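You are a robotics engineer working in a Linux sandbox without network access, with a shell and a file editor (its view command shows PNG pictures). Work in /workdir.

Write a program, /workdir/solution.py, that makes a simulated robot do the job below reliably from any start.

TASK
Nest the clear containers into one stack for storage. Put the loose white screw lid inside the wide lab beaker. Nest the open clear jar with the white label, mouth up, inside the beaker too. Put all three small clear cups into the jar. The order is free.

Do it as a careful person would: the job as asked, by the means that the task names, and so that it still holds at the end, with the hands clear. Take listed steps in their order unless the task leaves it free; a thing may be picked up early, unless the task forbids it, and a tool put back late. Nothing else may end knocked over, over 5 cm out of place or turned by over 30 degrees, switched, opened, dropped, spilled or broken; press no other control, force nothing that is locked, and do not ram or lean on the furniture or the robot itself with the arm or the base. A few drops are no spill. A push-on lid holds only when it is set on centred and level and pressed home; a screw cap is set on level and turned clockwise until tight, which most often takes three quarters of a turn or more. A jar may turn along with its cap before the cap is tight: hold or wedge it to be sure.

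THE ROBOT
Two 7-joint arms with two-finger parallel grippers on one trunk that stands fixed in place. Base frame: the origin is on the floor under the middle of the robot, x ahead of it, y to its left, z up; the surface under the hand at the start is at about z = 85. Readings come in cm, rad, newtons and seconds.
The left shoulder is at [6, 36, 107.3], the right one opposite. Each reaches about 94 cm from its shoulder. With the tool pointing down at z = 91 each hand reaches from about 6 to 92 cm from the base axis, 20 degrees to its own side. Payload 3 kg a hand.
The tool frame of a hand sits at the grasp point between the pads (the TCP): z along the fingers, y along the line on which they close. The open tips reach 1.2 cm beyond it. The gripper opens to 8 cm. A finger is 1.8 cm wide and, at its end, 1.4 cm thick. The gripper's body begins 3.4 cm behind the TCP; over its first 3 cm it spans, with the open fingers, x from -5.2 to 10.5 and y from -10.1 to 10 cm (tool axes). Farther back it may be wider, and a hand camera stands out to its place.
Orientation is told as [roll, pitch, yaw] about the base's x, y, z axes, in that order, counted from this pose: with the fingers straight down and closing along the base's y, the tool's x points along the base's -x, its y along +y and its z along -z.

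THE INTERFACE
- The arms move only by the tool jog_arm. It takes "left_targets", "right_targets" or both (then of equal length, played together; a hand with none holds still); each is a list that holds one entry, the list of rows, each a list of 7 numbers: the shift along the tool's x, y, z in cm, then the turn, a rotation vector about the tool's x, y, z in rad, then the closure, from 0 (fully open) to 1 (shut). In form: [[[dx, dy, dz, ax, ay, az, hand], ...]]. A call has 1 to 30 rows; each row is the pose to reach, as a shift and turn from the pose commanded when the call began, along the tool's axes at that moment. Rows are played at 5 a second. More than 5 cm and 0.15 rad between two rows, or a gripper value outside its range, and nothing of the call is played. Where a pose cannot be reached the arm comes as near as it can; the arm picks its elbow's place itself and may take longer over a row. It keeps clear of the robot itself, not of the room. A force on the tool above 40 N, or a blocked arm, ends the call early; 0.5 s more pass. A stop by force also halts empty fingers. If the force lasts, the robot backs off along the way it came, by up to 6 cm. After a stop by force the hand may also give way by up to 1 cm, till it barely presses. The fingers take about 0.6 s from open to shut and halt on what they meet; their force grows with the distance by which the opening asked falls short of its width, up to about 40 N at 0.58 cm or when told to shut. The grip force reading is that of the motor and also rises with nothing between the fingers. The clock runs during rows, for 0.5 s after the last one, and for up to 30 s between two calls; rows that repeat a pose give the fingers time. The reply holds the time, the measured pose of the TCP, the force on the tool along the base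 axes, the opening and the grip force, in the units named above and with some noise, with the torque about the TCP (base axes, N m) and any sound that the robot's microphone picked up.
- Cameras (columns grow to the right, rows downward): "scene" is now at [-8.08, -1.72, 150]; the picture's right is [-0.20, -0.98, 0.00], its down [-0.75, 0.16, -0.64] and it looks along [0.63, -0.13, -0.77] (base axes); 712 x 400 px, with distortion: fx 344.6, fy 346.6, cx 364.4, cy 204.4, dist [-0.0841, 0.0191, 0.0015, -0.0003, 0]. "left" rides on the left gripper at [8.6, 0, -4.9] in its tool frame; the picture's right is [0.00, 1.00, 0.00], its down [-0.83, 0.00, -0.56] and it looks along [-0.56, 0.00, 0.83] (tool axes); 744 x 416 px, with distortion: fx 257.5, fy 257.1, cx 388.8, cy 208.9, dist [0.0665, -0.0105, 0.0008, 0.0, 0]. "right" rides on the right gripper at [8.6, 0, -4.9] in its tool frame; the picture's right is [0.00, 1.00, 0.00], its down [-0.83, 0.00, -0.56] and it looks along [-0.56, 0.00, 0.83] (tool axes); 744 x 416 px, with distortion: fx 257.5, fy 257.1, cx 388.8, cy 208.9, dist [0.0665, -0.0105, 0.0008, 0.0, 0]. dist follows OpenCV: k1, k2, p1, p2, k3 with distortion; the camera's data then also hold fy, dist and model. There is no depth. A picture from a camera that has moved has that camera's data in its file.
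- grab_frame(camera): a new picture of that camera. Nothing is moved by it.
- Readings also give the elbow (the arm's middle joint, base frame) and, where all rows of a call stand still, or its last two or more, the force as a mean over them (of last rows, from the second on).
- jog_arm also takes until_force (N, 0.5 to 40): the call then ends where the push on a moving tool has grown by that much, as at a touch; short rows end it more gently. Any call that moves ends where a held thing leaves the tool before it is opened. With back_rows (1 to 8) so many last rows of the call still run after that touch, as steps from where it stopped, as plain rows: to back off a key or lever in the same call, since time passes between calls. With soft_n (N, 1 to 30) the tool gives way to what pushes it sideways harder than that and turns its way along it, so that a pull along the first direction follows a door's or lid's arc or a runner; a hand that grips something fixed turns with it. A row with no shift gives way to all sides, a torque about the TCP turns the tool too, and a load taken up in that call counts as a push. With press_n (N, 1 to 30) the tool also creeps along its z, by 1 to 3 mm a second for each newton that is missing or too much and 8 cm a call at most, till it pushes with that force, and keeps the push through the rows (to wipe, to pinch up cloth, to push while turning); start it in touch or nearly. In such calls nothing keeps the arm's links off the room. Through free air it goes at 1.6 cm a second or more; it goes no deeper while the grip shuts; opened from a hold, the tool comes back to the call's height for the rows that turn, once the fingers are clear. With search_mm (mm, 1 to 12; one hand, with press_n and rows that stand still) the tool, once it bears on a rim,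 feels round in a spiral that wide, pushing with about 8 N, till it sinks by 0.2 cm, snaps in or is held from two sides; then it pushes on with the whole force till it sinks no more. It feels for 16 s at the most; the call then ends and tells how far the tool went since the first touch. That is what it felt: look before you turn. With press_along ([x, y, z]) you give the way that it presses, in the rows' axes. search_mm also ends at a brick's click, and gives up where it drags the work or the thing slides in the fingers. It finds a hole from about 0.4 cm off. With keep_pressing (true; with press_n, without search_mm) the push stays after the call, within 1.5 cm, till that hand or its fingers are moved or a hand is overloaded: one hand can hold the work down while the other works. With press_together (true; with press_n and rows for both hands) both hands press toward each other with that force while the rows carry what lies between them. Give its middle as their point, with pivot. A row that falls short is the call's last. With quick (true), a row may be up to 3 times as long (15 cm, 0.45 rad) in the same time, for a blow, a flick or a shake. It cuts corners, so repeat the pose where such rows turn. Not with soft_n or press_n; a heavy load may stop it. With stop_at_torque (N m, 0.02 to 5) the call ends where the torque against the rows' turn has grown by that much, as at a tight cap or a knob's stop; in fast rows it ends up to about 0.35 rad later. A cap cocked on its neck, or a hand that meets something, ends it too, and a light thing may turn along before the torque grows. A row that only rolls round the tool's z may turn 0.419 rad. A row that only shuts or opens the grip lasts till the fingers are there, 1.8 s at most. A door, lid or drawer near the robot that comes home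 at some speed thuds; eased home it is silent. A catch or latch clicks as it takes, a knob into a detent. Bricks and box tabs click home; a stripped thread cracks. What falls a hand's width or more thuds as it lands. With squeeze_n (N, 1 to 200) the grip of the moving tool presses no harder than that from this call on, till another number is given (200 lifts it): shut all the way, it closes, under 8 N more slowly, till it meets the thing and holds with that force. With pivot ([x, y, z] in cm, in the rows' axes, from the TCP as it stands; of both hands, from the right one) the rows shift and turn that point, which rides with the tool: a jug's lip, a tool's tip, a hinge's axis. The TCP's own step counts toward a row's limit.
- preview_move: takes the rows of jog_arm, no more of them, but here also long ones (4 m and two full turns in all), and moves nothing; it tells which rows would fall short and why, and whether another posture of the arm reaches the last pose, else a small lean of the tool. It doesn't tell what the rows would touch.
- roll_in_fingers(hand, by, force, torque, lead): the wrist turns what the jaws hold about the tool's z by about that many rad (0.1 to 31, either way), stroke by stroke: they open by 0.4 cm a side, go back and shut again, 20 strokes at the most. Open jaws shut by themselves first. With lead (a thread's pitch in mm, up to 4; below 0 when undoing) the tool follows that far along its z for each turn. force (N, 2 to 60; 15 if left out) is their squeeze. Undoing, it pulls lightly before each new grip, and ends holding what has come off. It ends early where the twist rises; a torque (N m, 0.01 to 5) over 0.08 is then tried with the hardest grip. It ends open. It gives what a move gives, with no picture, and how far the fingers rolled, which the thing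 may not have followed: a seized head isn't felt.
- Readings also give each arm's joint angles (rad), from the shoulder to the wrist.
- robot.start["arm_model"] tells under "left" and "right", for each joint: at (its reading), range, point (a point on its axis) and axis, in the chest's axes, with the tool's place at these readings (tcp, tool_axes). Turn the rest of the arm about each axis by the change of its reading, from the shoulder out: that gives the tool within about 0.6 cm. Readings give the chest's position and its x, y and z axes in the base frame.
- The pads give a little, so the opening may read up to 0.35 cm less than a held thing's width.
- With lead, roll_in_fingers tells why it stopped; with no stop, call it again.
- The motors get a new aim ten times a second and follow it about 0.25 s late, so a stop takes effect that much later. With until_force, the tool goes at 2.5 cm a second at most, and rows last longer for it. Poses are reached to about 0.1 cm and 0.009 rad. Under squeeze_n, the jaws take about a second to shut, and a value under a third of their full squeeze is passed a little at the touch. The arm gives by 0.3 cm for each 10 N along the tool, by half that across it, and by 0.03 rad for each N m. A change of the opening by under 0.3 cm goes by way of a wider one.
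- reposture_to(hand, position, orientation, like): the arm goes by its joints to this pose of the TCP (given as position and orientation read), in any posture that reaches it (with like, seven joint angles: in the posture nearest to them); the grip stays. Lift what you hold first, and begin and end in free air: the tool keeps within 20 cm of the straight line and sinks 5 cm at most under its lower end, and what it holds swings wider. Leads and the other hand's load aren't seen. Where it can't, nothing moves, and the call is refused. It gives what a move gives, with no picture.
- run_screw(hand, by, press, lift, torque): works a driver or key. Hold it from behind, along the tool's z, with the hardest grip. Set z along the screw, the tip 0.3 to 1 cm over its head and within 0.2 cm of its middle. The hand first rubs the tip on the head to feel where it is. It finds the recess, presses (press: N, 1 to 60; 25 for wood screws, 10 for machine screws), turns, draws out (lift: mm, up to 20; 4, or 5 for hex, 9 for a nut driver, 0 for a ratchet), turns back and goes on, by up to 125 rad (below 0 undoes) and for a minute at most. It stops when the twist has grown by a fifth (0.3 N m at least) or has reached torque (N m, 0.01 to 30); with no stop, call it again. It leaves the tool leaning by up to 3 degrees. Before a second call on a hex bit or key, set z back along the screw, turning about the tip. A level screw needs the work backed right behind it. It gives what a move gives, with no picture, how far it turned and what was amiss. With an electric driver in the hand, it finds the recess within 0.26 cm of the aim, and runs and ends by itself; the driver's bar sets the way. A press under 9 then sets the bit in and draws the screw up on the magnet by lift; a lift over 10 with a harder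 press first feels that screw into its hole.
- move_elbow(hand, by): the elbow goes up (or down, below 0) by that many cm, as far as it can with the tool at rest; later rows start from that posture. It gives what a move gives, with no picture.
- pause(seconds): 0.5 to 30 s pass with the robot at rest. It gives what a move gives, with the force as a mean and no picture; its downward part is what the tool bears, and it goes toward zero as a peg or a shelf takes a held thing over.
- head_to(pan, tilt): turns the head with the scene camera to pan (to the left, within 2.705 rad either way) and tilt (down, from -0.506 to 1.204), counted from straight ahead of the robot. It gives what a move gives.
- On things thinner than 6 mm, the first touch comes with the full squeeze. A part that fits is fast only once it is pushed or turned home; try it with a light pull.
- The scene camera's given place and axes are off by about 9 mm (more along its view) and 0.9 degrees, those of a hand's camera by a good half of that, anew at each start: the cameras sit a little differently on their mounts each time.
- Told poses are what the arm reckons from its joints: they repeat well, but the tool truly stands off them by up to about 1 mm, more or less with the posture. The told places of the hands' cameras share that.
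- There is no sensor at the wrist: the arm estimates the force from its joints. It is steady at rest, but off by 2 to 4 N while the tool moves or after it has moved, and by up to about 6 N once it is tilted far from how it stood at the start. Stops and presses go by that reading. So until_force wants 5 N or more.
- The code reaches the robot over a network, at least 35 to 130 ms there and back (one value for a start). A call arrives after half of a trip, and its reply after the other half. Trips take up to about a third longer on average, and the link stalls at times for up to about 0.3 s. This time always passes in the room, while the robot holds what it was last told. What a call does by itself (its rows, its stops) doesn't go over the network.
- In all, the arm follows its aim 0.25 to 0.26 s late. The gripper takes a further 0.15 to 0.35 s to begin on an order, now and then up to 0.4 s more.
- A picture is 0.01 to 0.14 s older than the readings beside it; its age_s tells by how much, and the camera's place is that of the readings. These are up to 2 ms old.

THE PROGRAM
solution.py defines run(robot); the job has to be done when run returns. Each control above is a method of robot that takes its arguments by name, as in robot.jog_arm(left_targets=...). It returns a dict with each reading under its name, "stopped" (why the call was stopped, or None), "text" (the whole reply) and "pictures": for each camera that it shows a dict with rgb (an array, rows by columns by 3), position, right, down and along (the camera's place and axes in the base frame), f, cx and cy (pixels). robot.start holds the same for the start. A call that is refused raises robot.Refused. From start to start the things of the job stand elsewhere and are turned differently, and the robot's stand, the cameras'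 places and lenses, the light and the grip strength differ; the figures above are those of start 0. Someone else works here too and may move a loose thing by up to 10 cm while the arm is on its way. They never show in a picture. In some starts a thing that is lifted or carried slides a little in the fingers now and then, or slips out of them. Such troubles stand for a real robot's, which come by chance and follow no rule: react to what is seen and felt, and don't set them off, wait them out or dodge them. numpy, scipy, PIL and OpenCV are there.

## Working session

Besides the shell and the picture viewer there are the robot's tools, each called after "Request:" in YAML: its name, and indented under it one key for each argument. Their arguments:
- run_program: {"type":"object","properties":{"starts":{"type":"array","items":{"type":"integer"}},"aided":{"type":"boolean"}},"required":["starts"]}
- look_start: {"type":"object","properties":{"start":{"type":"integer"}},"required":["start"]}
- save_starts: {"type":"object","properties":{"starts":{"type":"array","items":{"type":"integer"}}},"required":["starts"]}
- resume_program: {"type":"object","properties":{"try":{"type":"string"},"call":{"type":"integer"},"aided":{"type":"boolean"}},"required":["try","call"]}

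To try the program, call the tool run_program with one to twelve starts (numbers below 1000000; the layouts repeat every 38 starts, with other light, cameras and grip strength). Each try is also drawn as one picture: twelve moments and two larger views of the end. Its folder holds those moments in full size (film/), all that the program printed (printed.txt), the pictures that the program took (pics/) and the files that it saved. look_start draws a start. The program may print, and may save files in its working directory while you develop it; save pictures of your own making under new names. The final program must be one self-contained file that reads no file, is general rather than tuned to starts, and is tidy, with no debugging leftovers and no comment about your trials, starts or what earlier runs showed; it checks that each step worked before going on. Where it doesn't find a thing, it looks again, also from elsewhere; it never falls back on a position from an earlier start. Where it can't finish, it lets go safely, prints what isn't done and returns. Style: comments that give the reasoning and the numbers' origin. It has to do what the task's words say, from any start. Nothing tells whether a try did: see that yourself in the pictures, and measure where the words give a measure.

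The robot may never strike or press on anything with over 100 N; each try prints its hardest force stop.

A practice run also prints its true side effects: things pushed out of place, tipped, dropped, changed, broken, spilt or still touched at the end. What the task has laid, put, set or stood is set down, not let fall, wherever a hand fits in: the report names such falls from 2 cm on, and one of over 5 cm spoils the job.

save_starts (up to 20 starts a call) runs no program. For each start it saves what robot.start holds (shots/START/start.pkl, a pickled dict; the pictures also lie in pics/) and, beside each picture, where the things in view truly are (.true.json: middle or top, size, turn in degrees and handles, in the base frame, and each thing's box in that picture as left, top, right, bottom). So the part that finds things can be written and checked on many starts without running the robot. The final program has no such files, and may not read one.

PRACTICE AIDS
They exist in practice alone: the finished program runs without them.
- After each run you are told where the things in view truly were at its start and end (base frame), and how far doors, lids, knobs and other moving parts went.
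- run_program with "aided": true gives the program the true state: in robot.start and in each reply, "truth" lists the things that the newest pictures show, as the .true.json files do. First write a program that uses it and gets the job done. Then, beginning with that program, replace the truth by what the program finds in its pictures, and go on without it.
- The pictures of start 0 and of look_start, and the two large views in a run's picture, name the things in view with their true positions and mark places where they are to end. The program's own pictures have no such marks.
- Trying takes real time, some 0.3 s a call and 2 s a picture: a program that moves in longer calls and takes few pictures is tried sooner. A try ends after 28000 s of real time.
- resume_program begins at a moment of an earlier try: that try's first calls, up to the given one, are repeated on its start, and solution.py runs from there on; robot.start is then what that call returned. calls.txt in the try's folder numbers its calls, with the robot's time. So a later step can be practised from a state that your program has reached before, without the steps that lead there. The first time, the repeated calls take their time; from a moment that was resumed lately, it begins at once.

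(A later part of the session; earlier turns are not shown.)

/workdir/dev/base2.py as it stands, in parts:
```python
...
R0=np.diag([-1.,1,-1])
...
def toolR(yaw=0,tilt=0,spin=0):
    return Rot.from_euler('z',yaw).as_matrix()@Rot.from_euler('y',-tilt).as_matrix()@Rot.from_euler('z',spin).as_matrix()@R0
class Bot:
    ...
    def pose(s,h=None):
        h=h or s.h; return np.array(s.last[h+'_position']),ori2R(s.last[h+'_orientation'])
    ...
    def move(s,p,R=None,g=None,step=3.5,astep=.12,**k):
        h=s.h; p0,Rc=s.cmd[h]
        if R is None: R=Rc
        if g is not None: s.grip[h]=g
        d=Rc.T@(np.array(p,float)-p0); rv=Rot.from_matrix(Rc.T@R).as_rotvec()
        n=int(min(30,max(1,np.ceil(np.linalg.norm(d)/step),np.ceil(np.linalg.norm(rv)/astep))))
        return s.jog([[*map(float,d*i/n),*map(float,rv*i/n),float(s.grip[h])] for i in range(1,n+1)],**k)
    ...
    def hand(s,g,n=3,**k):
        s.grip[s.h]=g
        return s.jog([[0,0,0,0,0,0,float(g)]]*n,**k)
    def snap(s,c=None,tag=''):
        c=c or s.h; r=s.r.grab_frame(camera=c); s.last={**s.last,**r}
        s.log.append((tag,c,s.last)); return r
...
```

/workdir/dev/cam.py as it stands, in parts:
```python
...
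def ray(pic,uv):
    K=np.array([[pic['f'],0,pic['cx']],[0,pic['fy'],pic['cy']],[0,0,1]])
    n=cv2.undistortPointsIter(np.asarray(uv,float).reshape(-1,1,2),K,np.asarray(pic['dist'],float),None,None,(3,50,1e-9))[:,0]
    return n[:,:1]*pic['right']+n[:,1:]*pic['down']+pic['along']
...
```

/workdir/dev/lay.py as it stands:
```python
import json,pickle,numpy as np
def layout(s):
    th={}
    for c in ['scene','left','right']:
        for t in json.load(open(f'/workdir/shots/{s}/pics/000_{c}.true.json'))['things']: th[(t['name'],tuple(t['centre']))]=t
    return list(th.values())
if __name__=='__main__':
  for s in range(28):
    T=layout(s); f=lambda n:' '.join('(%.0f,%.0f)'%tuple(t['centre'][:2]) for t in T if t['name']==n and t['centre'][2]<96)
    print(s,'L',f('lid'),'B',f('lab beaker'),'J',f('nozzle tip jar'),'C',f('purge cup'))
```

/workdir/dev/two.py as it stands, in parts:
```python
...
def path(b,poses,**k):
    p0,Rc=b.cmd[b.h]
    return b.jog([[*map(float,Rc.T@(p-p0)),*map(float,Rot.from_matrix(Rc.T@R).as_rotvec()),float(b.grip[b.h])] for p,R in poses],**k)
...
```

Request:
run_program:
  starts: [285,323,361,475,513,551]
  aided: true

```text
start 285: the program ran to its end; ended at 118 s after 104 calls; force stops 0; side effects: tip jar is still touched; picture: runs/045_start285/film.png
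truly, at the start (base frame, cm): lid middle [61.0, -8.0, 85.7], turned -90.0 degrees; lab beaker middle [59.7, 13.4, 89.7], turned 7.0 degrees; nozzle tip jar middle [64.0, 3.2, 89.4], turned 157.0 degrees; purge cup middle [67.5, -7.4, 87.0], turned 6.0 degrees; purge cup middle [64.9, -25.1, 87.0], turned 107.0 degrees; purge cup middle [58.8, -26.1, 87.0], turned 69.0 degrees; sponge middle [76.0, -26.0, 86.6]; degreaser spray bottle trigger middle [93.0, -34.9, 103.0], turned to -0.0 degrees (shut 0.0, open 20.0); nozzle tip middle [74.0, 12.5, 86.5], turned -90.0 degrees; nozzle tip middle [74.0, 16.0, 86.5], turned -90.0 degrees; nozzle tip middle [74.0, 19.5, 86.5], turned -90.0 degrees; nozzle tip middle [74.0, 23.0, 86.5], turned -90.0 degrees
truly, at the end (base frame, cm): lid middle [61.0, -8.0, 85.7], turned -90.0 degrees; lab beaker middle [59.7, 13.4, 89.7], turned 7.0 degrees; nozzle tip jar middle [59.2, -1.0, 89.4], turned 165.0 degrees; purge cup middle [59.3, -1.1, 87.4], turned 16.0 degrees; purge cup middle [59.3, -1.0, 90.1], turned 123.0 degrees; purge cup middle [59.2, -0.9, 92.6], turned 90.0 degrees; nozzle tip middle [74.0, 12.5, 86.5], turned -90.0 degrees; nozzle tip middle [74.0, 16.0, 86.5], turned -90.0 degrees; nozzle tip middle [74.0, 19.5, 86.5], turned -90.0 degrees; nozzle tip middle [74.0, 23.0, 86.5], turned -90.0 degrees; alcohol bottle middle [86.0, -12.0, 91.4], turned -90.0 degrees; lid middle [86.0, -12.0, 97.3], turned -90.0 degrees; sponge middle [76.0, -26.0, 86.6]; white print button middle [94.0, 3.5, 96.6], slid to -0.0 (shut 0.0, open 0.4); lab balance tare button middle [84.4, 26.0, 91.1], slid to -0.0 (shut 0.0, open 0.2); label printer middle [96.3, 5.5, 90.5], turned -90.0 degrees
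truly, parts that move: degreaser spray bottle trigger turns from 0 (shut) to 20 (open) degrees: -0 at the start, -0 to -0 on the way, -0 at the end; white print button slides from 0 (shut) to 4 (open) mm: -0 at the start, -0 to -0 on the way, -0 at the end; lab balance tare button slides from 0 (shut) to 2 (open) mm: -0 at the start, -0 to -0 on the way, -0 at the end; printer power switch turns from 0 (shut) to 90 (open) degrees: 90 at the start, 90 to 90 on the way, 90 at the end
pre10 J13/16 +0-0 93.8 t7 y10
put J13/16 -1-6 87.6 t7 y21
pre19 J13/16 -1-6 87.6 t7 y21|+1-1 93.8 t4 y18
put J13/16 -1-6 87.6 t9 y17|-1-3 90.3 t5 y18
pre24 J0/15 +0-5 87.5 t5 y19|+0-2 90.2 t8 y19|-1-1 93.8 t0 y24
put J0/15 +0-4 87.5 t3 y17|+0-2 90.2 t6 y18|+0+1 92.9 t4 y21
f7 J0/15 +1-1 87.4 t0 y15|+1-1 90.1 t3 y15|+0+0 92.7 t1 y18
end4 J0/15 +1-1 87.4 t0 y16|+1+0 90.1 t3 y15|+0+1 92.6 t2 y18

start 323: the program ran to its end; ended at 135 s after 117 calls; force stops 0; side effects: tip jar is still touched; picture: runs/045_start323/film.png
truly, at the start (base frame, cm): lid middle [61.0, -8.0, 85.7], turned -90.0 degrees; lab beaker middle [59.7, 13.4, 89.7], turned 6.0 degrees; nozzle tip jar middle [64.0, 3.2, 89.4], turned 157.0 degrees; purge cup middle [67.5, -7.4, 87.0], turned 6.0 degrees; purge cup middle [64.9, -25.1, 87.0], turned 107.0 degrees; purge cup middle [58.8, -26.1, 87.0], turned 69.0 degrees; nozzle tip middle [74.0, 19.5, 86.5], turned -90.0 degrees; nozzle tip middle [74.0, 16.0, 86.5], turned -90.0 degrees; nozzle tip middle [74.0, 23.0, 86.5], turned -90.0 degrees; nozzle tip middle [74.0, 12.5, 86.5], turned -90.0 degrees; sponge middle [76.0, -26.0, 86.6]; lab balance tare button middle [84.4, 26.0, 91.1], slid to -0.0 (shut 0.0, open 0.2)
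truly, at the end (base frame, cm): lid middle [61.0, -8.0, 85.7], turned -90.0 degrees; lab beaker middle [59.7, 13.4, 89.7], turned 6.0 degrees; nozzle tip jar middle [59.3, -0.8, 89.4], turned 166.0 degrees; purge cup middle [59.3, -0.8, 87.4], turned 20.0 degrees; purge cup middle [59.3, -0.8, 90.1], turned 125.0 degrees; purge cup middle [59.3, -0.8, 92.7], turned 83.0 degrees; nozzle tip middle [74.0, 12.5, 86.5], turned -90.0 degrees; nozzle tip middle [74.0, 16.0, 86.5], turned -90.0 degrees; nozzle tip middle [74.0, 19.5, 86.5], turned -90.0 degrees; nozzle tip middle [74.0, 23.0, 86.5], turned -90.0 degrees; alcohol bottle middle [86.0, -12.0, 91.4], turned -90.0 degrees; lid middle [86.0, -12.0, 97.3], turned -90.0 degrees; sponge middle [76.0, -26.0, 86.6]; white print button middle [94.0, 3.5, 96.6], slid to -0.0 (shut 0.0, open 0.4); lab balance tare button middle [84.4, 26.0, 91.1], slid to -0.0 (shut 0.0, open 0.2); label printer middle [96.3, 5.5, 90.5], turned -90.0 degrees
truly, parts that move: lab balance tare button slides from 0 (shut) to 2 (open) mm: -0 at the start, -0 to -0 on the way, -0 at the end; white print button slides from 0 (shut) to 4 (open) mm: -0 at the start, -0 to -0 on the way, -0 at the end; printer power switch turns from 0 (shut) to 90 (open) degrees: 90 at the start, 90 to 90 on the way, 90 at the end; degreaser spray bottle trigger turns from 0 (shut) to 20 (open) degrees: -0 at the start, -0 to -0 on the way, -0 at the end
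pre13 J13/16 -2+1 93.7 t14 y13
put J13/16 +0-4 87.4 t13 y20
pre10 J13/16 +0-5 87.4 t13 y20|-1+2 93.8 t10 y11
put J13/16 +1-3 87.4 t12 y20|+1-1 90.1 t10 y17
pre11 J0/16 +0-2 87.5 t1 y20|+0-1 90.2 t3 y17|-1+0 93.7 t1 y11
put J0/16 +0-2 87.5 t1 y20|+0-1 90.2 t3 y17|+0+0 92.8 t2 y11
f8 J0/16 +0+0 87.4 t0 y20|+0+0 90.1 t1 y17|+0+0 92.7 t0 y11
end3 J0/16 +0+0 87.4 t0 y20|+0+0 90.1 t1 y17|+0+0 92.7 t0 y11

start 361: the program ran to its end; ended at 52 s after 42 calls; force stops 0; side effects: tip jar is still touched; picture: runs/045_start361/film.png
truly, at the start (base frame, cm): lid middle [61.0, -8.0, 85.7], turned -90.0 degrees; lab beaker middle [59.7, 13.4, 89.7], turned 6.0 degrees; nozzle tip jar middle [64.0, 3.2, 89.4], turned 157.0 degrees; purge cup middle [67.5, -7.4, 87.0], turned 6.0 degrees; purge cup middle [64.9, -25.1, 87.0], turned 107.0 degrees; purge cup middle [58.8, -26.1, 87.0], turned 69.0 degrees; nozzle tip middle [74.0, 19.5, 86.5], turned -90.0 degrees; nozzle tip middle [74.0, 23.0, 86.5], turned -90.0 degrees; nozzle tip middle [74.0, 16.0, 86.5], turned -90.0 degrees; nozzle tip middle [74.0, 12.5, 86.5], turned -90.0 degrees; degreaser spray bottle trigger middle [93.0, -34.9, 103.0], turned to -0.0 degrees (shut 0.0, open 20.0); lid middle [86.0, -12.0, 97.3], turned -90.0 degrees; sponge middle [76.0, -26.0, 86.6]; lab balance tare button middle [84.4, 26.0, 91.1], slid to -0.0 (shut 0.0, open 0.2); degreaser spray bottle middle [92.0, -32.0, 96.2], turned 110.0 degrees; alcohol bottle middle [86.0, -12.0, 91.4], turned -90.0 degrees
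truly, at the end (base frame, cm): lid middle [61.0, -8.0, 85.7], turned -90.0 degrees; lab beaker middle [59.7, 13.4, 89.7], turned 6.0 degrees; nozzle tip jar middle [59.3, -2.2, 89.8], turned 165.0 degrees; purge cup middle [59.4, -3.0, 92.3], turned 25.0 degrees; purge cup middle [64.9, -25.1, 87.0], turned 107.0 degrees; purge cup middle [58.8, -26.1, 87.0], turned 69.0 degrees; nozzle tip middle [74.0, 12.5, 86.5], turned -90.0 degrees; nozzle tip middle [74.0, 16.0, 86.5], turned -90.0 degrees; nozzle tip middle [74.0, 19.5, 86.5], turned -90.0 degrees; alcohol bottle middle [86.0, -12.0, 91.4], turned -90.0 degrees; lid middle [86.0, -12.0, 97.3], turned -90.0 degrees; sponge middle [76.0, -26.0, 86.6]; nozzle tip middle [74.0, 23.0, 86.5], turned -90.0 degrees; white print button middle [94.0, 3.5, 96.6], slid to -0.0 (shut 0.0, open 0.4); lab balance tare button middle [84.4, 26.0, 91.1], slid to -0.0 (shut 0.0, open 0.2); label printer middle [96.3, 5.5, 90.5], turned -90.0 degrees
truly, parts that move: degreaser spray bottle trigger turns from 0 (shut) to 20 (open) degrees: -0 at the start, -0 to -0 on the way, -0 at the end; lab balance tare button slides from 0 (shut) to 2 (open) mm: -0 at the start, -0 to -0 on the way, -0 at the end; white print button slides from 0 (shut) to 4 (open) mm: -0 at the start, -0 to -0 on the way, -0 at the end; printer power switch turns from 0 (shut) to 90 (open) degrees: 90 at the start, 90 to 90 on the way, 90 at the end
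pre25 J13/15 +0+1 93.9 t9 y25
put J13/15 +0-2 92.0 t5 y25

start 475: the program ran to its end; ended at 106 s after 98 calls; force stops 0; side effects: tip jar is still touched; picture: runs/045_start475/film.png
truly, at the start (base frame, cm): lid middle [61.0, -8.0, 85.7], turned -90.0 degrees; lab beaker middle [59.7, 13.4, 89.7], turned 6.0 degrees; nozzle tip jar middle [64.0, 3.2, 89.4], turned 157.0 degrees; purge cup middle [67.5, -7.4, 87.0], turned 6.0 degrees; purge cup middle [64.9, -25.1, 87.0], turned 107.0 degrees; purge cup middle [58.8, -26.1, 87.0], turned 69.0 degrees; nozzle tip middle [74.0, 16.0, 86.5], turned -90.0 degrees; nozzle tip middle [74.0, 19.5, 86.5], turned -90.0 degrees; nozzle tip middle [74.0, 12.5, 86.5], turned -90.0 degrees; nozzle tip middle [74.0, 23.0, 86.5], turned -90.0 degrees; lab balance tare button middle [84.4, 26.0, 91.1], slid to -0.0 (shut 0.0, open 0.2); lab balance side door middle [96.3, 21.8, 104.2], slid to 0.0 (shut 0.0, open 10.8); white print button middle [94.0, 3.5, 96.6], slid to -0.0 (shut 0.0, open 0.4); sponge middle [76.0, -26.0, 86.6]; lid middle [86.0, -12.0, 97.3], turned -90.0 degrees; printer power switch middle [97.5, 9.5, 97.0], turned to 90.0 degrees (shut 0.0, open 90.0)
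truly, at the end (base frame, cm): lid middle [61.0, -8.0, 85.7], turned -90.0 degrees; lab beaker middle [59.7, 13.4, 89.7], turned 6.0 degrees; nozzle tip jar middle [59.2, -1.0, 89.4], turned 165.0 degrees; purge cup middle [59.1, -1.2, 87.5], turned 28.0 degrees; purge cup middle [59.1, -1.1, 90.2], turned 127.0 degrees; purge cup middle [59.2, -1.0, 92.7], turned 91.0 degrees; nozzle tip middle [74.0, 12.5, 86.5], turned -90.0 degrees; nozzle tip middle [74.0, 16.0, 86.5], turned -90.0 degrees; nozzle tip middle [74.0, 19.5, 86.5], turned -90.0 degrees; nozzle tip middle [74.0, 23.0, 86.5], turned -90.0 degrees; alcohol bottle middle [86.0, -12.0, 91.4], turned -90.0 degrees; lid middle [86.0, -12.0, 97.3], turned -90.0 degrees; sponge middle [76.0, -26.0, 86.6]; white print button middle [94.0, 3.5, 96.6], slid to -0.0 (shut 0.0, open 0.4); lab balance tare button middle [84.4, 26.0, 91.1], slid to -0.0 (shut 0.0, open 0.2); label printer middle [96.3, 5.5, 90.5], turned -90.0 degrees
truly, parts that move: lab balance tare button slides from 0 (shut) to 2 (open) mm: -0 at the start, -0 to -0 on the way, -0 at the end; lab balance side door slides from 0 (shut) to 108 (open) mm: 0 at the start, 0 to 0 on the way, 0 at the end; white print button slides from 0 (shut) to 4 (open) mm: -0 at the start, -0 to -0 on the way, -0 at the end; printer power switch turns from 0 (shut) to 90 (open) degrees: 90 at the start, 90 to 90 on the way, 90 at the end; degreaser spray bottle trigger turns from 0 (shut) to 20 (open) degrees: -0 at the start, -0 to -0 on the way, -0 at the end
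pre22 J13/15 -1-0 93.8 t6 y22
put J13/15 -4-5 87.6 t10 y28
pre18 J13/15 -4-6 87.6 t10 y29|-1+2 93.9 t13 y18
put J13/15 -2-5 87.6 t8 y31|-1-2 90.3 t7 y21
pre25 J0/15 -2-5 87.6 t7 y30|-1-2 90.3 t7 y21|+0-1 93.8 t0 y25
put J0/15 -2-3 87.5 t4 y29|-1-1 90.2 t5 y19|+0+0 92.9 t2 y19
f5 J0/15 -1-2 87.5 t4 y28|+0-1 90.1 t4 y19|+1+0 92.7 t1 y19
end3 J0/15 -1-2 87.5 t3 y28|-1-1 90.2 t3 y19|+0+0 92.7 t1 y19

start 513: the program ran to its end; ended at 111 s after 108 calls; force stops 0; side effects: tip jar is still touched; picture: runs/045_start513/film.png
truly, at the start (base frame, cm): lid middle [61.0, -8.0, 85.7], turned -90.0 degrees; lab beaker middle [59.7, 13.4, 89.7], turned 6.0 degrees; nozzle tip jar middle [64.0, 3.2, 89.4], turned 157.0 degrees; purge cup middle [67.5, -7.4, 87.0], turned 6.0 degrees; purge cup middle [64.9, -25.1, 87.0], turned 107.0 degrees; purge cup middle [58.8, -26.1, 87.0], turned 69.0 degrees; nozzle tip middle [74.0, 16.0, 86.5], turned -90.0 degrees; nozzle tip middle [74.0, 12.5, 86.5], turned -90.0 degrees; nozzle tip middle [74.0, 19.5, 86.5], turned -90.0 degrees; nozzle tip middle [74.0, 23.0, 86.5], turned -90.0 degrees; lab balance side door middle [96.3, 21.8, 104.2], slid to 0.0 (shut 0.0, open 10.8); lab balance tare button middle [84.4, 26.0, 91.1], slid to -0.0 (shut 0.0, open 0.2)
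truly, at the end (base frame, cm): lid middle [61.0, -8.0, 85.7], turned -90.0 degrees; lab beaker middle [59.7, 13.4, 89.7], turned 6.0 degrees; nozzle tip jar middle [59.3, -1.0, 89.4], turned 165.0 degrees; purge cup middle [59.3, -1.1, 87.4], turned 16.0 degrees; purge cup middle [59.3, -1.1, 90.1], turned 125.0 degrees; purge cup middle [59.4, -1.0, 92.7], turned 93.0 degrees; nozzle tip middle [74.0, 12.5, 86.5], turned -90.0 degrees; nozzle tip middle [74.0, 16.0, 86.5], turned -90.0 degrees; nozzle tip middle [74.0, 19.5, 86.5], turned -90.0 degrees; nozzle tip middle [74.0, 23.0, 86.5], turned -90.0 degrees; alcohol bottle middle [86.0, -12.0, 91.4], turned -90.0 degrees; lid middle [86.0, -12.0, 97.3], turned -90.0 degrees; sponge middle [76.0, -26.0, 86.6]; white print button middle [94.0, 3.5, 96.6], slid to -0.0 (shut 0.0, open 0.4); lab balance tare button middle [84.4, 26.0, 91.1], slid to -0.0 (shut 0.0, open 0.2); label printer middle [96.3, 5.5, 90.5], turned -90.0 degrees
truly, parts that move: lab balance side door slides from 0 (shut) to 108 (open) mm: 0 at the start, 0 to 0 on the way, 0 at the end; lab balance tare button slides from 0 (shut) to 2 (open) mm: -0 at the start, -0 to -0 on the way, -0 at the end; white print button slides from 0 (shut) to 4 (open) mm: -0 at the start, -0 to -0 on the way, -0 at the end; printer power switch turns from 0 (shut) to 90 (open) degrees: 90 at the start, 90 to 90 on the way, 90 at the end; degreaser spray bottle trigger turns from 0 (shut) to 20 (open) degrees: -0 at the start, -0 to -0 on the way, -0 at the end
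pre11 J13/15 +0-1 93.8 t7 y10
put J13/15 -1-4 87.4 t13 y19
pre19 J13/15 +0-4 87.4 t13 y19|+0-2 93.9 t3 y20
put J13/15 -1-4 87.4 t12 y19|-1-1 90.2 t7 y20
pre21 J0/15 +0-2 87.4 t0 y16|+0-1 90.2 t3 y16|+1-1 93.8 t3 y21
put J0/15 +0-2 87.4 t0 y16|+0-1 90.2 t3 y16|+0+0 92.8 t2 y21
f8 J0/15 +0-1 87.4 t0 y16|+1+0 90.1 t3 y17|+1+0 92.7 t1 y21
end3 J0/15 +0-1 87.4 t0 y16|+0-1 90.1 t2 y17|+1+0 92.7 t1 y21

start 551: the program ran to its end; ended at 126 s after 129 calls; force stops 0; side effects: tip jar is still touched; picture: runs/045_start551/film.png
truly, at the start (base frame, cm): lid middle [61.0, -8.0, 85.7], turned -90.0 degrees; lab beaker middle [59.7, 13.4, 89.7], turned 6.0 degrees; nozzle tip jar middle [64.0, 3.2, 89.4], turned 157.0 degrees; purge cup middle [67.5, -7.4, 87.0], turned 6.0 degrees; purge cup middle [64.9, -25.1, 87.0], turned 107.0 degrees; purge cup middle [58.8, -26.1, 87.0], turned 69.0 degrees; sponge middle [76.0, -26.0, 86.6]; lid middle [86.0, -12.0, 97.3], turned -90.0 degrees; lab balance side door middle [96.3, 21.8, 104.2], slid to 0.0 (shut 0.0, open 10.8); nozzle tip middle [74.0, 16.0, 86.5], turned -90.0 degrees; nozzle tip middle [74.0, 19.5, 86.5], turned -90.0 degrees; nozzle tip middle [74.0, 12.5, 86.5], turned -90.0 degrees; nozzle tip middle [74.0, 23.0, 86.5], turned -90.0 degrees; lab balance tare button middle [84.4, 26.0, 91.1], slid to -0.0 (shut 0.0, open 0.2); alcohol bottle middle [86.0, -12.0, 91.4], turned -90.0 degrees; degreaser spray bottle trigger middle [93.0, -34.9, 103.0], turned to -0.0 degrees (shut 0.0, open 20.0)
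truly, at the end (base frame, cm): lid middle [61.0, -8.0, 85.7], turned -90.0 degrees; lab beaker middle [59.7, 13.4, 89.7], turned 6.0 degrees; nozzle tip jar middle [59.3, -1.1, 89.4], turned 166.0 degrees; purge cup middle [59.3, -1.2, 87.4], turned 15.0 degrees; purge cup middle [59.4, -1.1, 90.7], turned 123.0 degrees; purge cup middle [59.3, -1.1, 93.2], turned 87.0 degrees; nozzle tip middle [74.0, 12.5, 86.5], turned -90.0 degrees; nozzle tip middle [74.0, 16.0, 86.5], turned -90.0 degrees; nozzle tip middle [74.0, 19.5, 86.5], turned -90.0 degrees; nozzle tip middle [74.0, 23.0, 86.5], turned -90.0 degrees; lid middle [86.0, -12.0, 97.3], turned -90.0 degrees; alcohol bottle middle [86.0, -12.0, 91.4], turned -90.0 degrees; sponge middle [76.0, -26.0, 86.6]; white print button middle [94.0, 3.5, 96.6], slid to -0.0 (shut 0.0, open 0.4); lab balance tare button middle [84.4, 26.0, 91.1], slid to -0.0 (shut 0.0, open 0.2); label printer middle [96.3, 5.5, 90.5], turned -90.0 degrees
truly, parts that move: lab balance side door slides from 0 (shut) to 108 (open) mm: 0 at the start, 0 to 0 on the way, 0 at the end; lab balance tare button slides from 0 (shut) to 2 (open) mm: -0 at the start, -0 to -0 on the way, -0 at the end; degreaser spray bottle trigger turns from 0 (shut) to 20 (open) degrees: -0 at the start, -0 to -0 on the way, -0 at the end; white print button slides from 0 (shut) to 4 (open) mm: -0 at the start, -0 to -0 on the way, -0 at the end; printer power switch turns from 0 (shut) to 90 (open) degrees: 90 at the start, 90 to 90 on the way, 90 at the end
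pre12 J13/16 -1+1 93.7 t7 y12
put J13/16 -7-3 87.6 t13 y15
pre25 J13/16 -6-3 87.6 t13 y15|+0+1 93.8 t7 y25
put J13/16 -3-4 87.7 t20 y17|+2-3 91.1 t7 y14
pre16 J0/16 -4-4 87.7 t13 y14|+0-3 91.1 t8 y15|+0-1 94.3 t1 y16
put J0/16 -4-4 87.7 t13 y14|+0-3 91.1 t8 y15|-1+0 93.8 t5 y15
f7 J0/16 -4-3 87.7 t13 y14|+1-2 91.0 t7 y15|+0+0 93.6 t3 y15
f14 J0/16 -3-2 87.7 t13 y15|+1-1 90.8 t4 y15|+0+0 93.3 t1 y15
f15 J0/16 -3-1 87.6 t11 y15|+1-1 90.7 t3 y15|+0+0 93.3 t1 y15
f16 J0/16 -1-1 87.5 t5 y15|+0+0 90.7 t2 y15|+0+0 93.1 t1 y15
end13 J0/16 +0-1 87.4 t0 y15|+1+0 90.7 t2 y15|+0+0 93.2 t1 y15
```

```bash
cd /workdir; cat dev/mont.py; python3 - <<'E'
import cv2,numpy as np,pickle
a=[cv2.imread(f'shots/{s}/pics/000_{c}.png') for s in (6,15) for c in ('left','right')]
cv2.imwrite('v/a.png',np.vstack([np.hstack(a[:2]),np.hstack(a[2:])]))
L=pickle.load(open('runs/045_start285/log.pkl','rb'))
print([(i,t) for i,(t,c,r) in enumerate(L)])
E
```

```text
import cv2,numpy as np,glob,sys
d=sys.argv[1]; a=int(sys.argv[2]); n=int(sys.argv[3]); cols=int(sys.argv[4]) if len(sys.argv)>4 else 2
pat=sys.argv[5] if len(sys.argv)>5 else '*'
fs=sorted(f for f in glob.glob(d+'/pics/'+pat+'.png') if not f.split('/')[-1].startswith('000'))
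print(len(fs)); fs=fs[a:a+n] if a>=0 else fs[a:][:n]
W=1488//cols; H=W*416//744
ims=[]
for f in fs:
    im=cv2.resize(cv2.imread(f),(W,H),interpolation=cv2.INTER_AREA); cv2.putText(im,f.split('/')[-1],(3,14),0,.5,(0,255,255),1); ims.append(im)
while len(ims)%cols: ims.append(ims[0]*0)
cv2.imwrite('v/m.png',np.vstack([np.hstack(ims[i:i+cols]) for i in range(0,len(ims),cols)]))
[(0, ''), (1, ''), (2, ''), (3, ''), (4, ''), (5, 'above0'), (6, ''), (7, ''), (8, ''), (9, ''), (10, ''), (11, 'above1'), (12, ''), (13, ''), (14, ''), (15, ''), (16, ''), (17, 'above2'), (18, ''), (19, ''), (20, ''), (21, ''), (22, ''), (23, ''), (24, ''), (25, '')]
```

View /workdir/v/a.png

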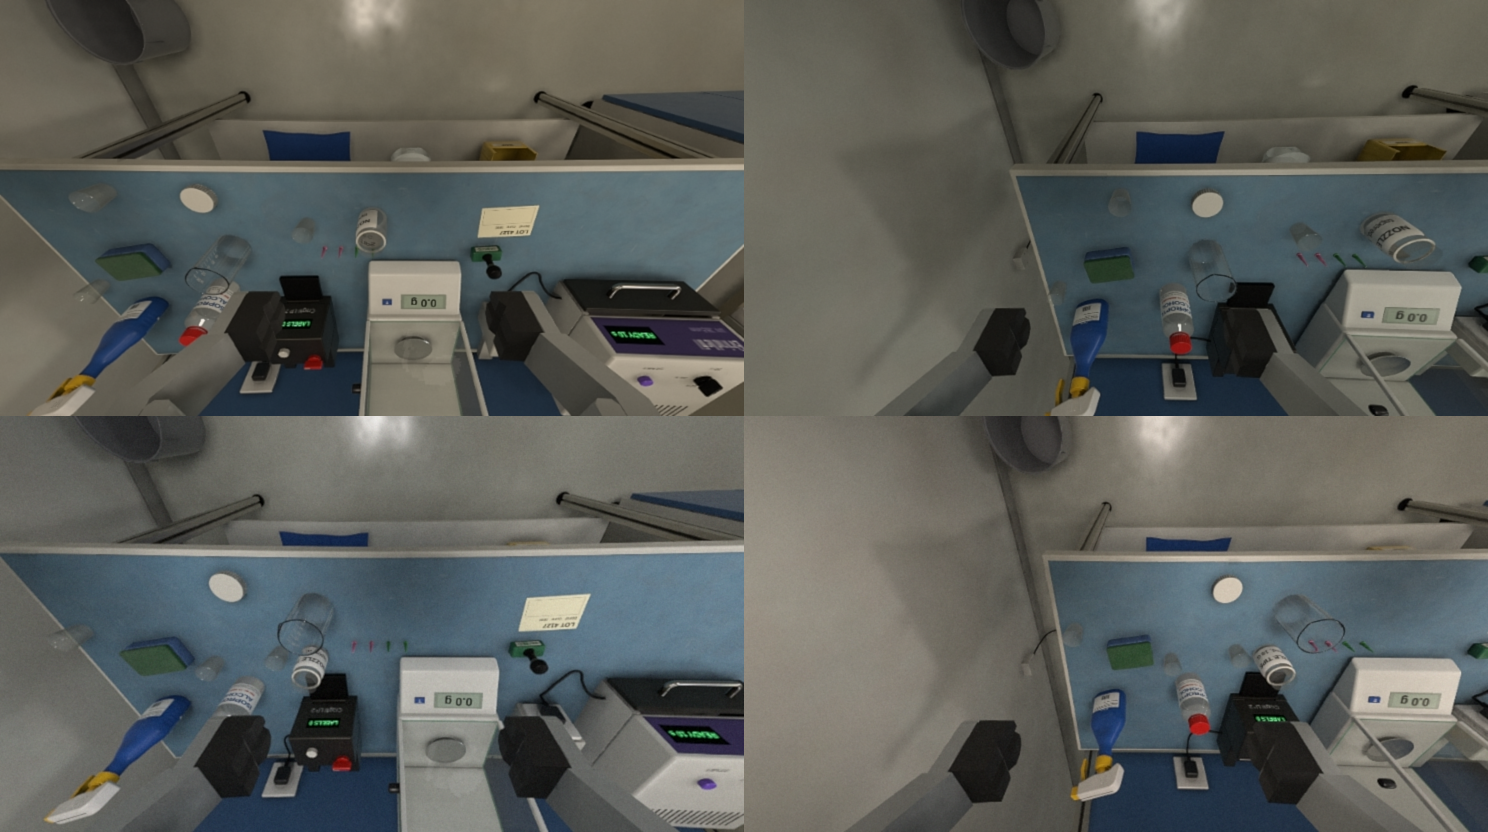

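```bash
cd /workdir; python3 - <<'E'
import sys; sys.path.insert(0,'dev')
import cv2,numpy as np,pickle
from cam import *
for s,pts,edge in ((6,[(983-744,60),(1005-744,160)],[(1012-744,172),(1063-744,350)]),(15,[(987-744,470-416),(1020-744,580-416)],[(1044-744,556-416),(1078-744,750-416)])):
    st=pickle.load(open(f'shots/{s}/start.pkl','rb')); p=st['pictures']['right']; o=np.array(p['position'])
    r=ray(p,pts); print(s,o,[np.round(o+d*(8-o[2])/d[2]) for d in r])
    r=ray(p,edge); print(' edge',[np.round(o+d*(85-o[2])/d[2],1) for d in r])
print(st['arm_model']['right'])
E
python3 - <<'E'
import cv2,numpy as np,pickle
L=pickle.load(open('/workdir/runs/045_start285/log.pkl','rb'))+pickle.load(open('/workdir/runs/045_start361/log.pkl','rb'))
a=[L[i][2]['pictures']['right']['rgb'][...,::-1] for i in (3,5,6,7,13,26+7)]
a=[cv2.resize(x[130:416,200:580],None,fx=1.3,fy=1.3,interpolation=cv2.INTER_CUBIC) for x in a]
cv2.imwrite('/workdir/v/a.png',np.vstack([np.hstack(a[:3]),np.hstack(a[3:])]))
E
```

```text
6 [ 46.68 -10.92 124.23] [array([ 57., -68.,   8.]), array([ 97., -71.,   8.])]
 edge [array([ 65.9, -30.8,  85. ]), array([121.4, -30.5,  85. ])]
15 [ 49.14 -20.66 131.01] [array([ 58., -79.,   8.]), array([105., -78.,   8.])]
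 edge [array([ 65.4, -36.7,  85. ]), array([128.3, -37.9,  85. ])]
{'at': [0.18413, -0.05271, 0.10036, 1.64235, 0.00524, 1.5509, 0.28466], 'range': [[-2.86234, 2.86234], [-1.72788, 1.72788], [-2.86234, 2.86234], [0.10472, 3.03687], [-2.86234, 2.86234], [-0.57596, 3.12414], [-3.64774, 2.07694]], 'point': [[6.0, -36.0, 0.0], [6.0, -36.0, 0.0], [4.36, -36.3, 31.56], [12.27, -33.99, 31.99], [49.26, -23.14, 39.5], [49.26, -23.14, 39.5], [57.72, -20.67, 28.81]], 'axis': [[0.0, 0.0, 1.0], [-0.1831, 0.9831, 0.0], [-0.0518, -0.0096, 0.9986], [-0.2804, 0.9599, -0.0053], [0.9597, 0.2803, -0.0191], [-0.2804, 0.9599, 0.0], [0.0008, 0.0002, -1.0]], 'slides': [False, False, False, False, False, False, False], 'tcp': [57.73, -20.67, 18.81], 'tool_axes': [[-1.0, 0.0004, -0.0008], [0.0004, 1.0, 0.0002], [0.0008, 0.0002, -1.0]]}
```

View /workdir/v/a.png

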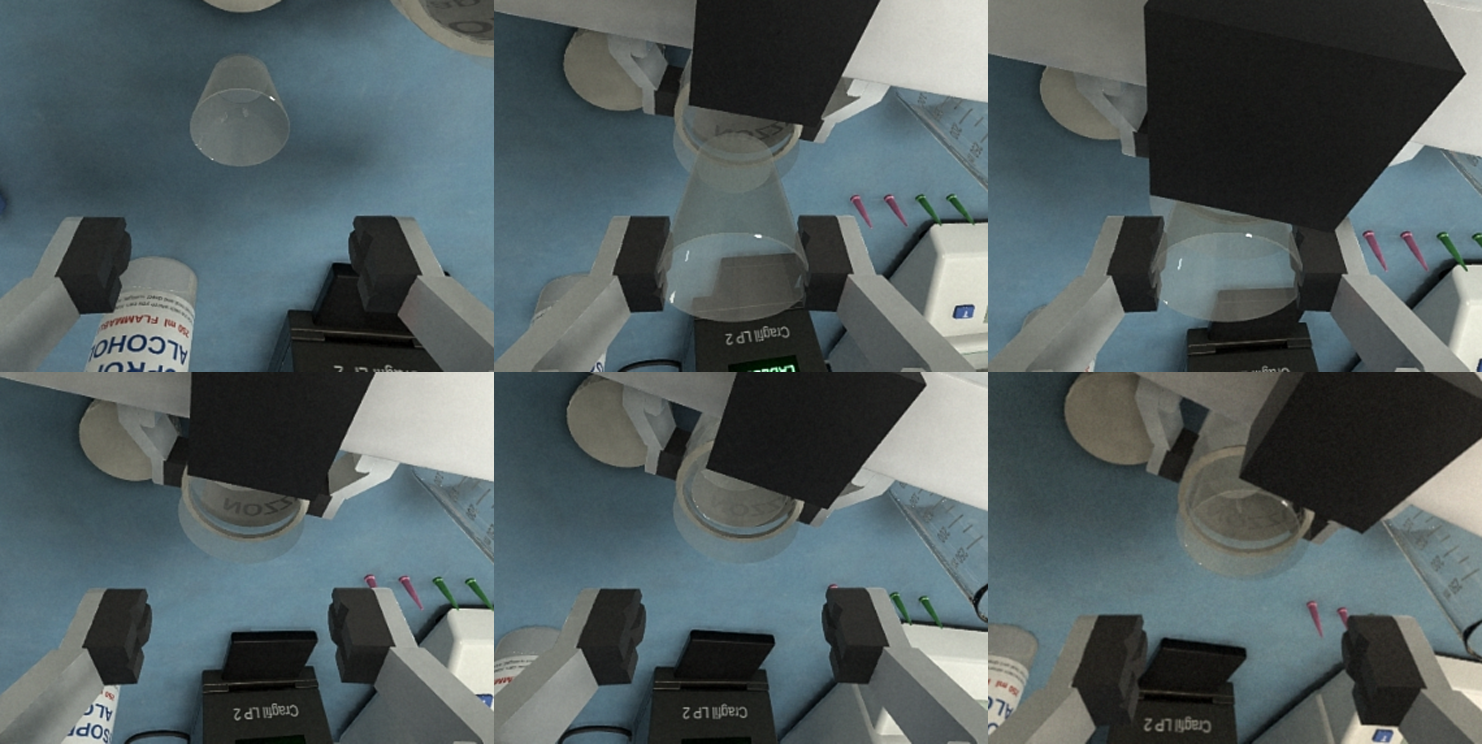

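```bash
cd /workdir; python3 - <<'E'
import sys; sys.path.insert(0,'dev')
from lay import layout
print(sorted({t['foot_top_z'][0] for s in range(28) for t in layout(s) if t['name'] in('lab beaker','purge cup','nozzle tip jar')}))
import pickle,numpy as np
P=np.array([[*pickle.load(open(f'shots/{s}/start.pkl','rb'))[h+'_position']] for s in range(28) for h in('left','right')])
print(P[::2].min(0),P[::2].max(0),P[1::2].min(0),P[1::2].max(0))
print(pickle.load(open(f'shots/3/start.pkl','rb'))['pictures']['left']['right'])
E
cat > dev/e39.py <<'E'
def tR(y,t,r): return Rot.from_euler('zyx',[y,-t,r],degrees=True).as_matrix()@R0
VIEWS=[(64,32,112,-25,10,0),(72,22,107,25,0,0),(76,26,116,0,-10,0),(70,8,110,-35,0,-15),(62,2,106,30,20,15),(77,6,115,10,0,10)]
def run(robot):
    b=Bot(robot); out=[]
    for h,sg in(('left',1),('right',-1)): b.h=h; b.move([45,sg*38,120],toolR())
    for h,sg in(('left',1),('right',-1)):
        b.h=h
        for x,y,z,yaw,t,r in VIEWS:
            b.move([x,sg*y,z],tR(sg*yaw,t,sg*r),step=4.5,astep=.14); b.hand(0,n=1); r=b.snap(); out.append((h,r['pictures'][h],r['truth'],b.pose()))
        b.move([45,sg*38,120],toolR(),step=4.5)
    pickle.dump(out,open('views.pkl','wb'))
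    b.h='left'
    r=robot.preview_move(left_targets=[[[-60,0,0,0,0,0,0]]]); print({k:v for k,v in r.items() if k!='pictures'})
E
cat dev/base2.py dev/e39.py > solution.py
```

```text
[85.0]
[ 47.18  16.39 115.56] [ 64.18  36.17 126.6 ] [ 45.54 -34.23 115.89] [ 64.42  -9.15 126.6 ]
[-0.0024  1.     -0.0015]
```

Request:
run_program:
  starts: [15]
  aided: true

```text
start 15: the program ran to its end; ended at 45 s after 42 calls; force stops 0; side effects: none; picture: runs/046_start15/film.png
truly, at the start (base frame, cm): lid middle [71.0, -3.0, 85.7], turned -90.0 degrees; lab beaker middle [75.6, 10.7, 89.7], turned 45.0 degrees; nozzle tip jar middle [87.0, 9.0, 89.4], turned -90.0 degrees; purge cup middle [86.0, 2.2, 87.0], turned -144.0 degrees; purge cup middle [80.6, -32.7, 87.0], turned -17.0 degrees; purge cup middle [88.6, -11.8, 87.0], turned -15.0 degrees; nozzle tip middle [84.0, 24.5, 86.5], turned -90.0 degrees; nozzle tip middle [84.0, 28.0, 86.5], turned -90.0 degrees; nozzle tip middle [84.0, 21.0, 86.5], turned -90.0 degrees
truly, at the end (base frame, cm): lid middle [71.0, -3.0, 85.7], turned -90.0 degrees; lab beaker middle [75.6, 10.7, 89.7], turned 45.0 degrees; nozzle tip jar middle [87.0, 9.0, 89.4], turned -90.0 degrees; purge cup middle [86.0, 2.2, 87.0], turned -144.0 degrees; purge cup middle [80.6, -32.7, 87.0], turned -17.0 degrees; purge cup middle [88.6, -11.8, 87.0], turned -15.0 degrees
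truly, parts that move: lab balance tare button slides from 0 (shut) to 2 (open) mm: -0 at the start, -0 to -0 on the way, -0 at the end; lab balance side door slides from 0 (shut) to 108 (open) mm: 0 at the start, 0 to 0 on the way, 0 at the end; white print button slides from 0 (shut) to 4 (open) mm: -0 at the start, -0 to -0 on the way, -0 at the end; printer power switch turns from 0 (shut) to 90 (open) degrees: 90 at the start, 90 to 90 on the way, 90 at the end; degreaser spray bottle trigger turns from 0 (shut) to 20 (open) degrees: -0 at the start, -0 to -0 on the way, -0 at the end
SHORT joints allow a turn about the tool's z of: [4.363, -1.396]
chest position: [-0.01, -0.02, 107.29]
chest axes: [[1.0, 0.0, 0.0001], [0.0, 1.0, 0.0], [-0.0001, 0.0, 1.0]]
head pan, tilt: [-0.042, 0.654]
SHORT d)
right joints allow a turn about the tool's z of: [1.396, -4.363]
chest position: [0.0, -0.02, 107.29]
chest axes: [[1.0, 0.0, 0.0], [0.0, 1.0, 0.0], [0.0, 0.0, 1.0]]
head pan, tilt: [-0.042, 0.654]
{'stopped': None, 'text': 'left hand would fall short: row 1 (row 1: the arm is stretched; short by 26.5 cm and 0.0 rad; no clear posture reaches the last pose from here)', 'left hand would fall short': 'row 1 (row 1: the arm is stretched; short by 26.5 cm and 0.0 rad; no clear posture reaches the last pose from here)', 'truth': [{'name': 'lid', 'centre': [71.0, -3.0, 85.7], 'size': [5.2, 5.2, 1.5], 'yaw': -90.0, 'tilt': 0, 'foot_top_z': [85.0, 86.5]}, {'name': 'lab beaker', 'centre': [75.6, 10.7, 89.7], 'size': [7.5, 7.1, 9.5], 'yaw': 45.0, 'tilt': 0, 'foot_top_z': [85.0, 94.5]}, {'name': 'nozzle tip jar', 'centre': [87.0, 9.0, 89.4], 'size': [5.6, 5.6, 8.8], 'yaw': -90.0, 'tilt': 0, 'foot_top_z': [85.0, 93.8]}, {'name': 'purge cup', 'centre': [86.0, 2.2, 87.0], 'size': [4.0, 3.8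, 4.0], 'yaw': -144.0, 'tilt': 0, 'foot_top_z': [85.0, 89.0]}, {'name': 'purge cup', 'centre': [80.6, -32.7, 87.0], 'size': [4.0, 3.8, 4.0], 'yaw': -17.0, 'tilt': 0, 'foot_top_z': [85.0, 89.0]}, {'name': 'purge cup', 'centre': [88.6, -11.8, 87.0], 'size': [4.0, 3.8, 4.0], 'yaw': -15.0, 'tilt': 0, 'foot_top_z': [85.0, 89.0]}]}
```

```bash
cd /workdir; python3 dev/mont.py runs/046_start15 0 12 3; python3 - <<'E'
import pickle,numpy as np
V=pickle.load(open('runs/046_start15/views.pkl','rb'))
for h,p,t,(P,R) in V: print(h,P,p['position'],p['along'],p['age_s'])
E
```

```text
12
left [ 64.    32.01 111.99] [ 55.49  35.61 115.46] [ 0.6489 -0.2367 -0.7232] 0.037
left [ 72.    21.97 107.  ] [ 64.2   18.34 111.93] [ 0.5111  0.2381 -0.8258] 0.042
left [ 75.78  25.88 115.63] [ 68.13  25.73 121.93] [ 0.4182  0.0079 -0.9084] 0.041
left [ 70.02   7.84 109.62] [ 62.9   13.74 113.1 ] [ 0.4725 -0.5162 -0.7144] 0.022
left [ 62.17   1.74 105.61] [ 53.57  -3.13 106.43] [ 0.7389  0.4412 -0.5094] 0.03
left [ 74.62   5.28 113.19] [ 65.99   2.46 117.16] [ 0.5956  0.2768 -0.7541] 0.029
right [ 64.01 -31.99 111.95] [ 55.46 -35.51 115.45] [ 0.647   0.2338 -0.7258] 0.02
right [ 72.05 -21.98 107.  ] [ 64.24 -18.3  111.88] [ 0.5123 -0.239  -0.8249] 0.045
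right [ 75.84 -25.83 115.63] [ 68.15 -25.66 121.89] [ 0.4186 -0.0078 -0.9081] 0.037
right [ 70.19  -7.8  109.56] [ 62.97 -13.64 112.98] [ 0.4772  0.5157 -0.7115] 0.019
right [ 62.38  -1.62 105.46] [ 53.8    3.25 106.29] [ 0.7381 -0.4419 -0.5099] 0.036
right [ 74.74  -5.21 113.1 ] [ 66.1   -2.3  117.02] [ 0.5972 -0.2795 -0.7518] 0.048
```

View /workdir/v/m.png

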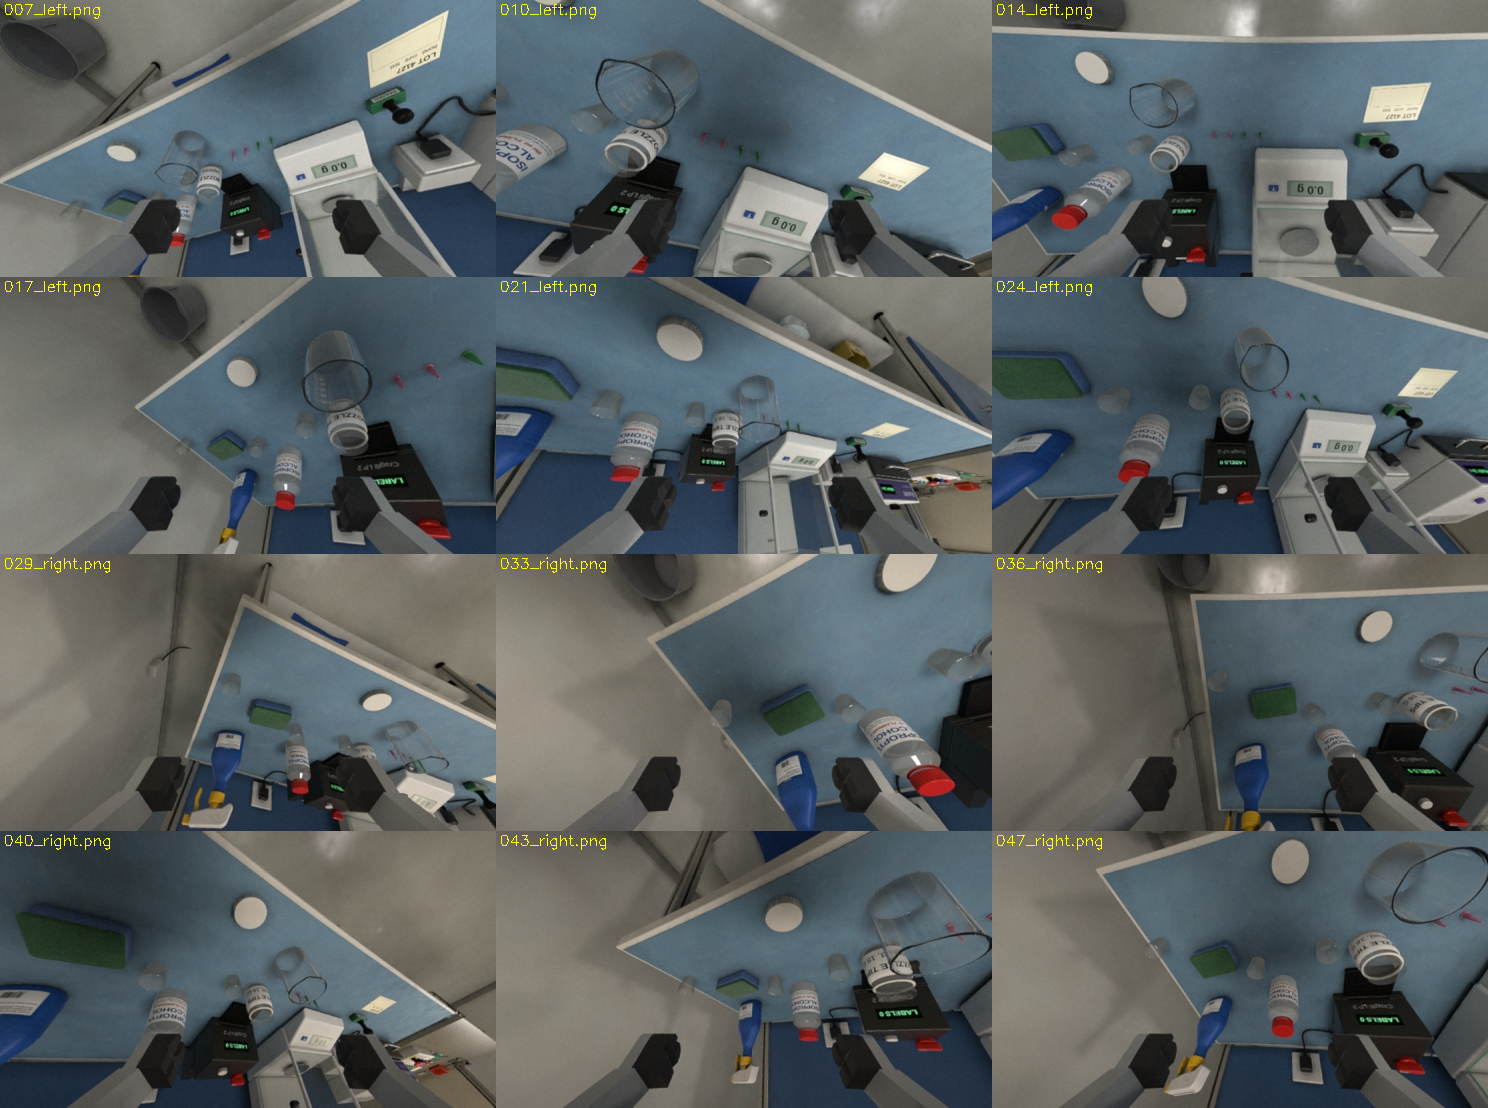

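```bash
cd /workdir; cat > dev/e40.py <<'E'
def run(robot):
    b=Bot(robot); b.h='left'; b.move([45,38,120],toolR()); b.h='right'
    b.move([76,-26,116],toolR(tilt=-np.radians(10))); print(b.last['text']); print([k for k in b.last if 'right' not in k and 'left' not in k])
    b.move([77,-26,116]); print(b.last['text'][:400])
    b.move([60,-26,116]); print(b.pose()[0])
    b.h='left'; b.move([76,10,112],toolR(tilt=np.radians(30),spin=-1.5)); b.move([70,10,112],toolR(tilt=np.radians(30),spin=-3.1)); print(b.last['left_joint angles'])
    b.move([55,12,112],toolR(tilt=0,spin=-1.57)); b.h='right'; b.move([55,-12,112],toolR(tilt=np.radians(55),yaw=1.57)); b.snap()
    b.h='left'; b.move([55,12,112],toolR()); b.snap('right')
E
cat dev/base2.py dev/e40.py > solution.py
```

```text
(no output)
```

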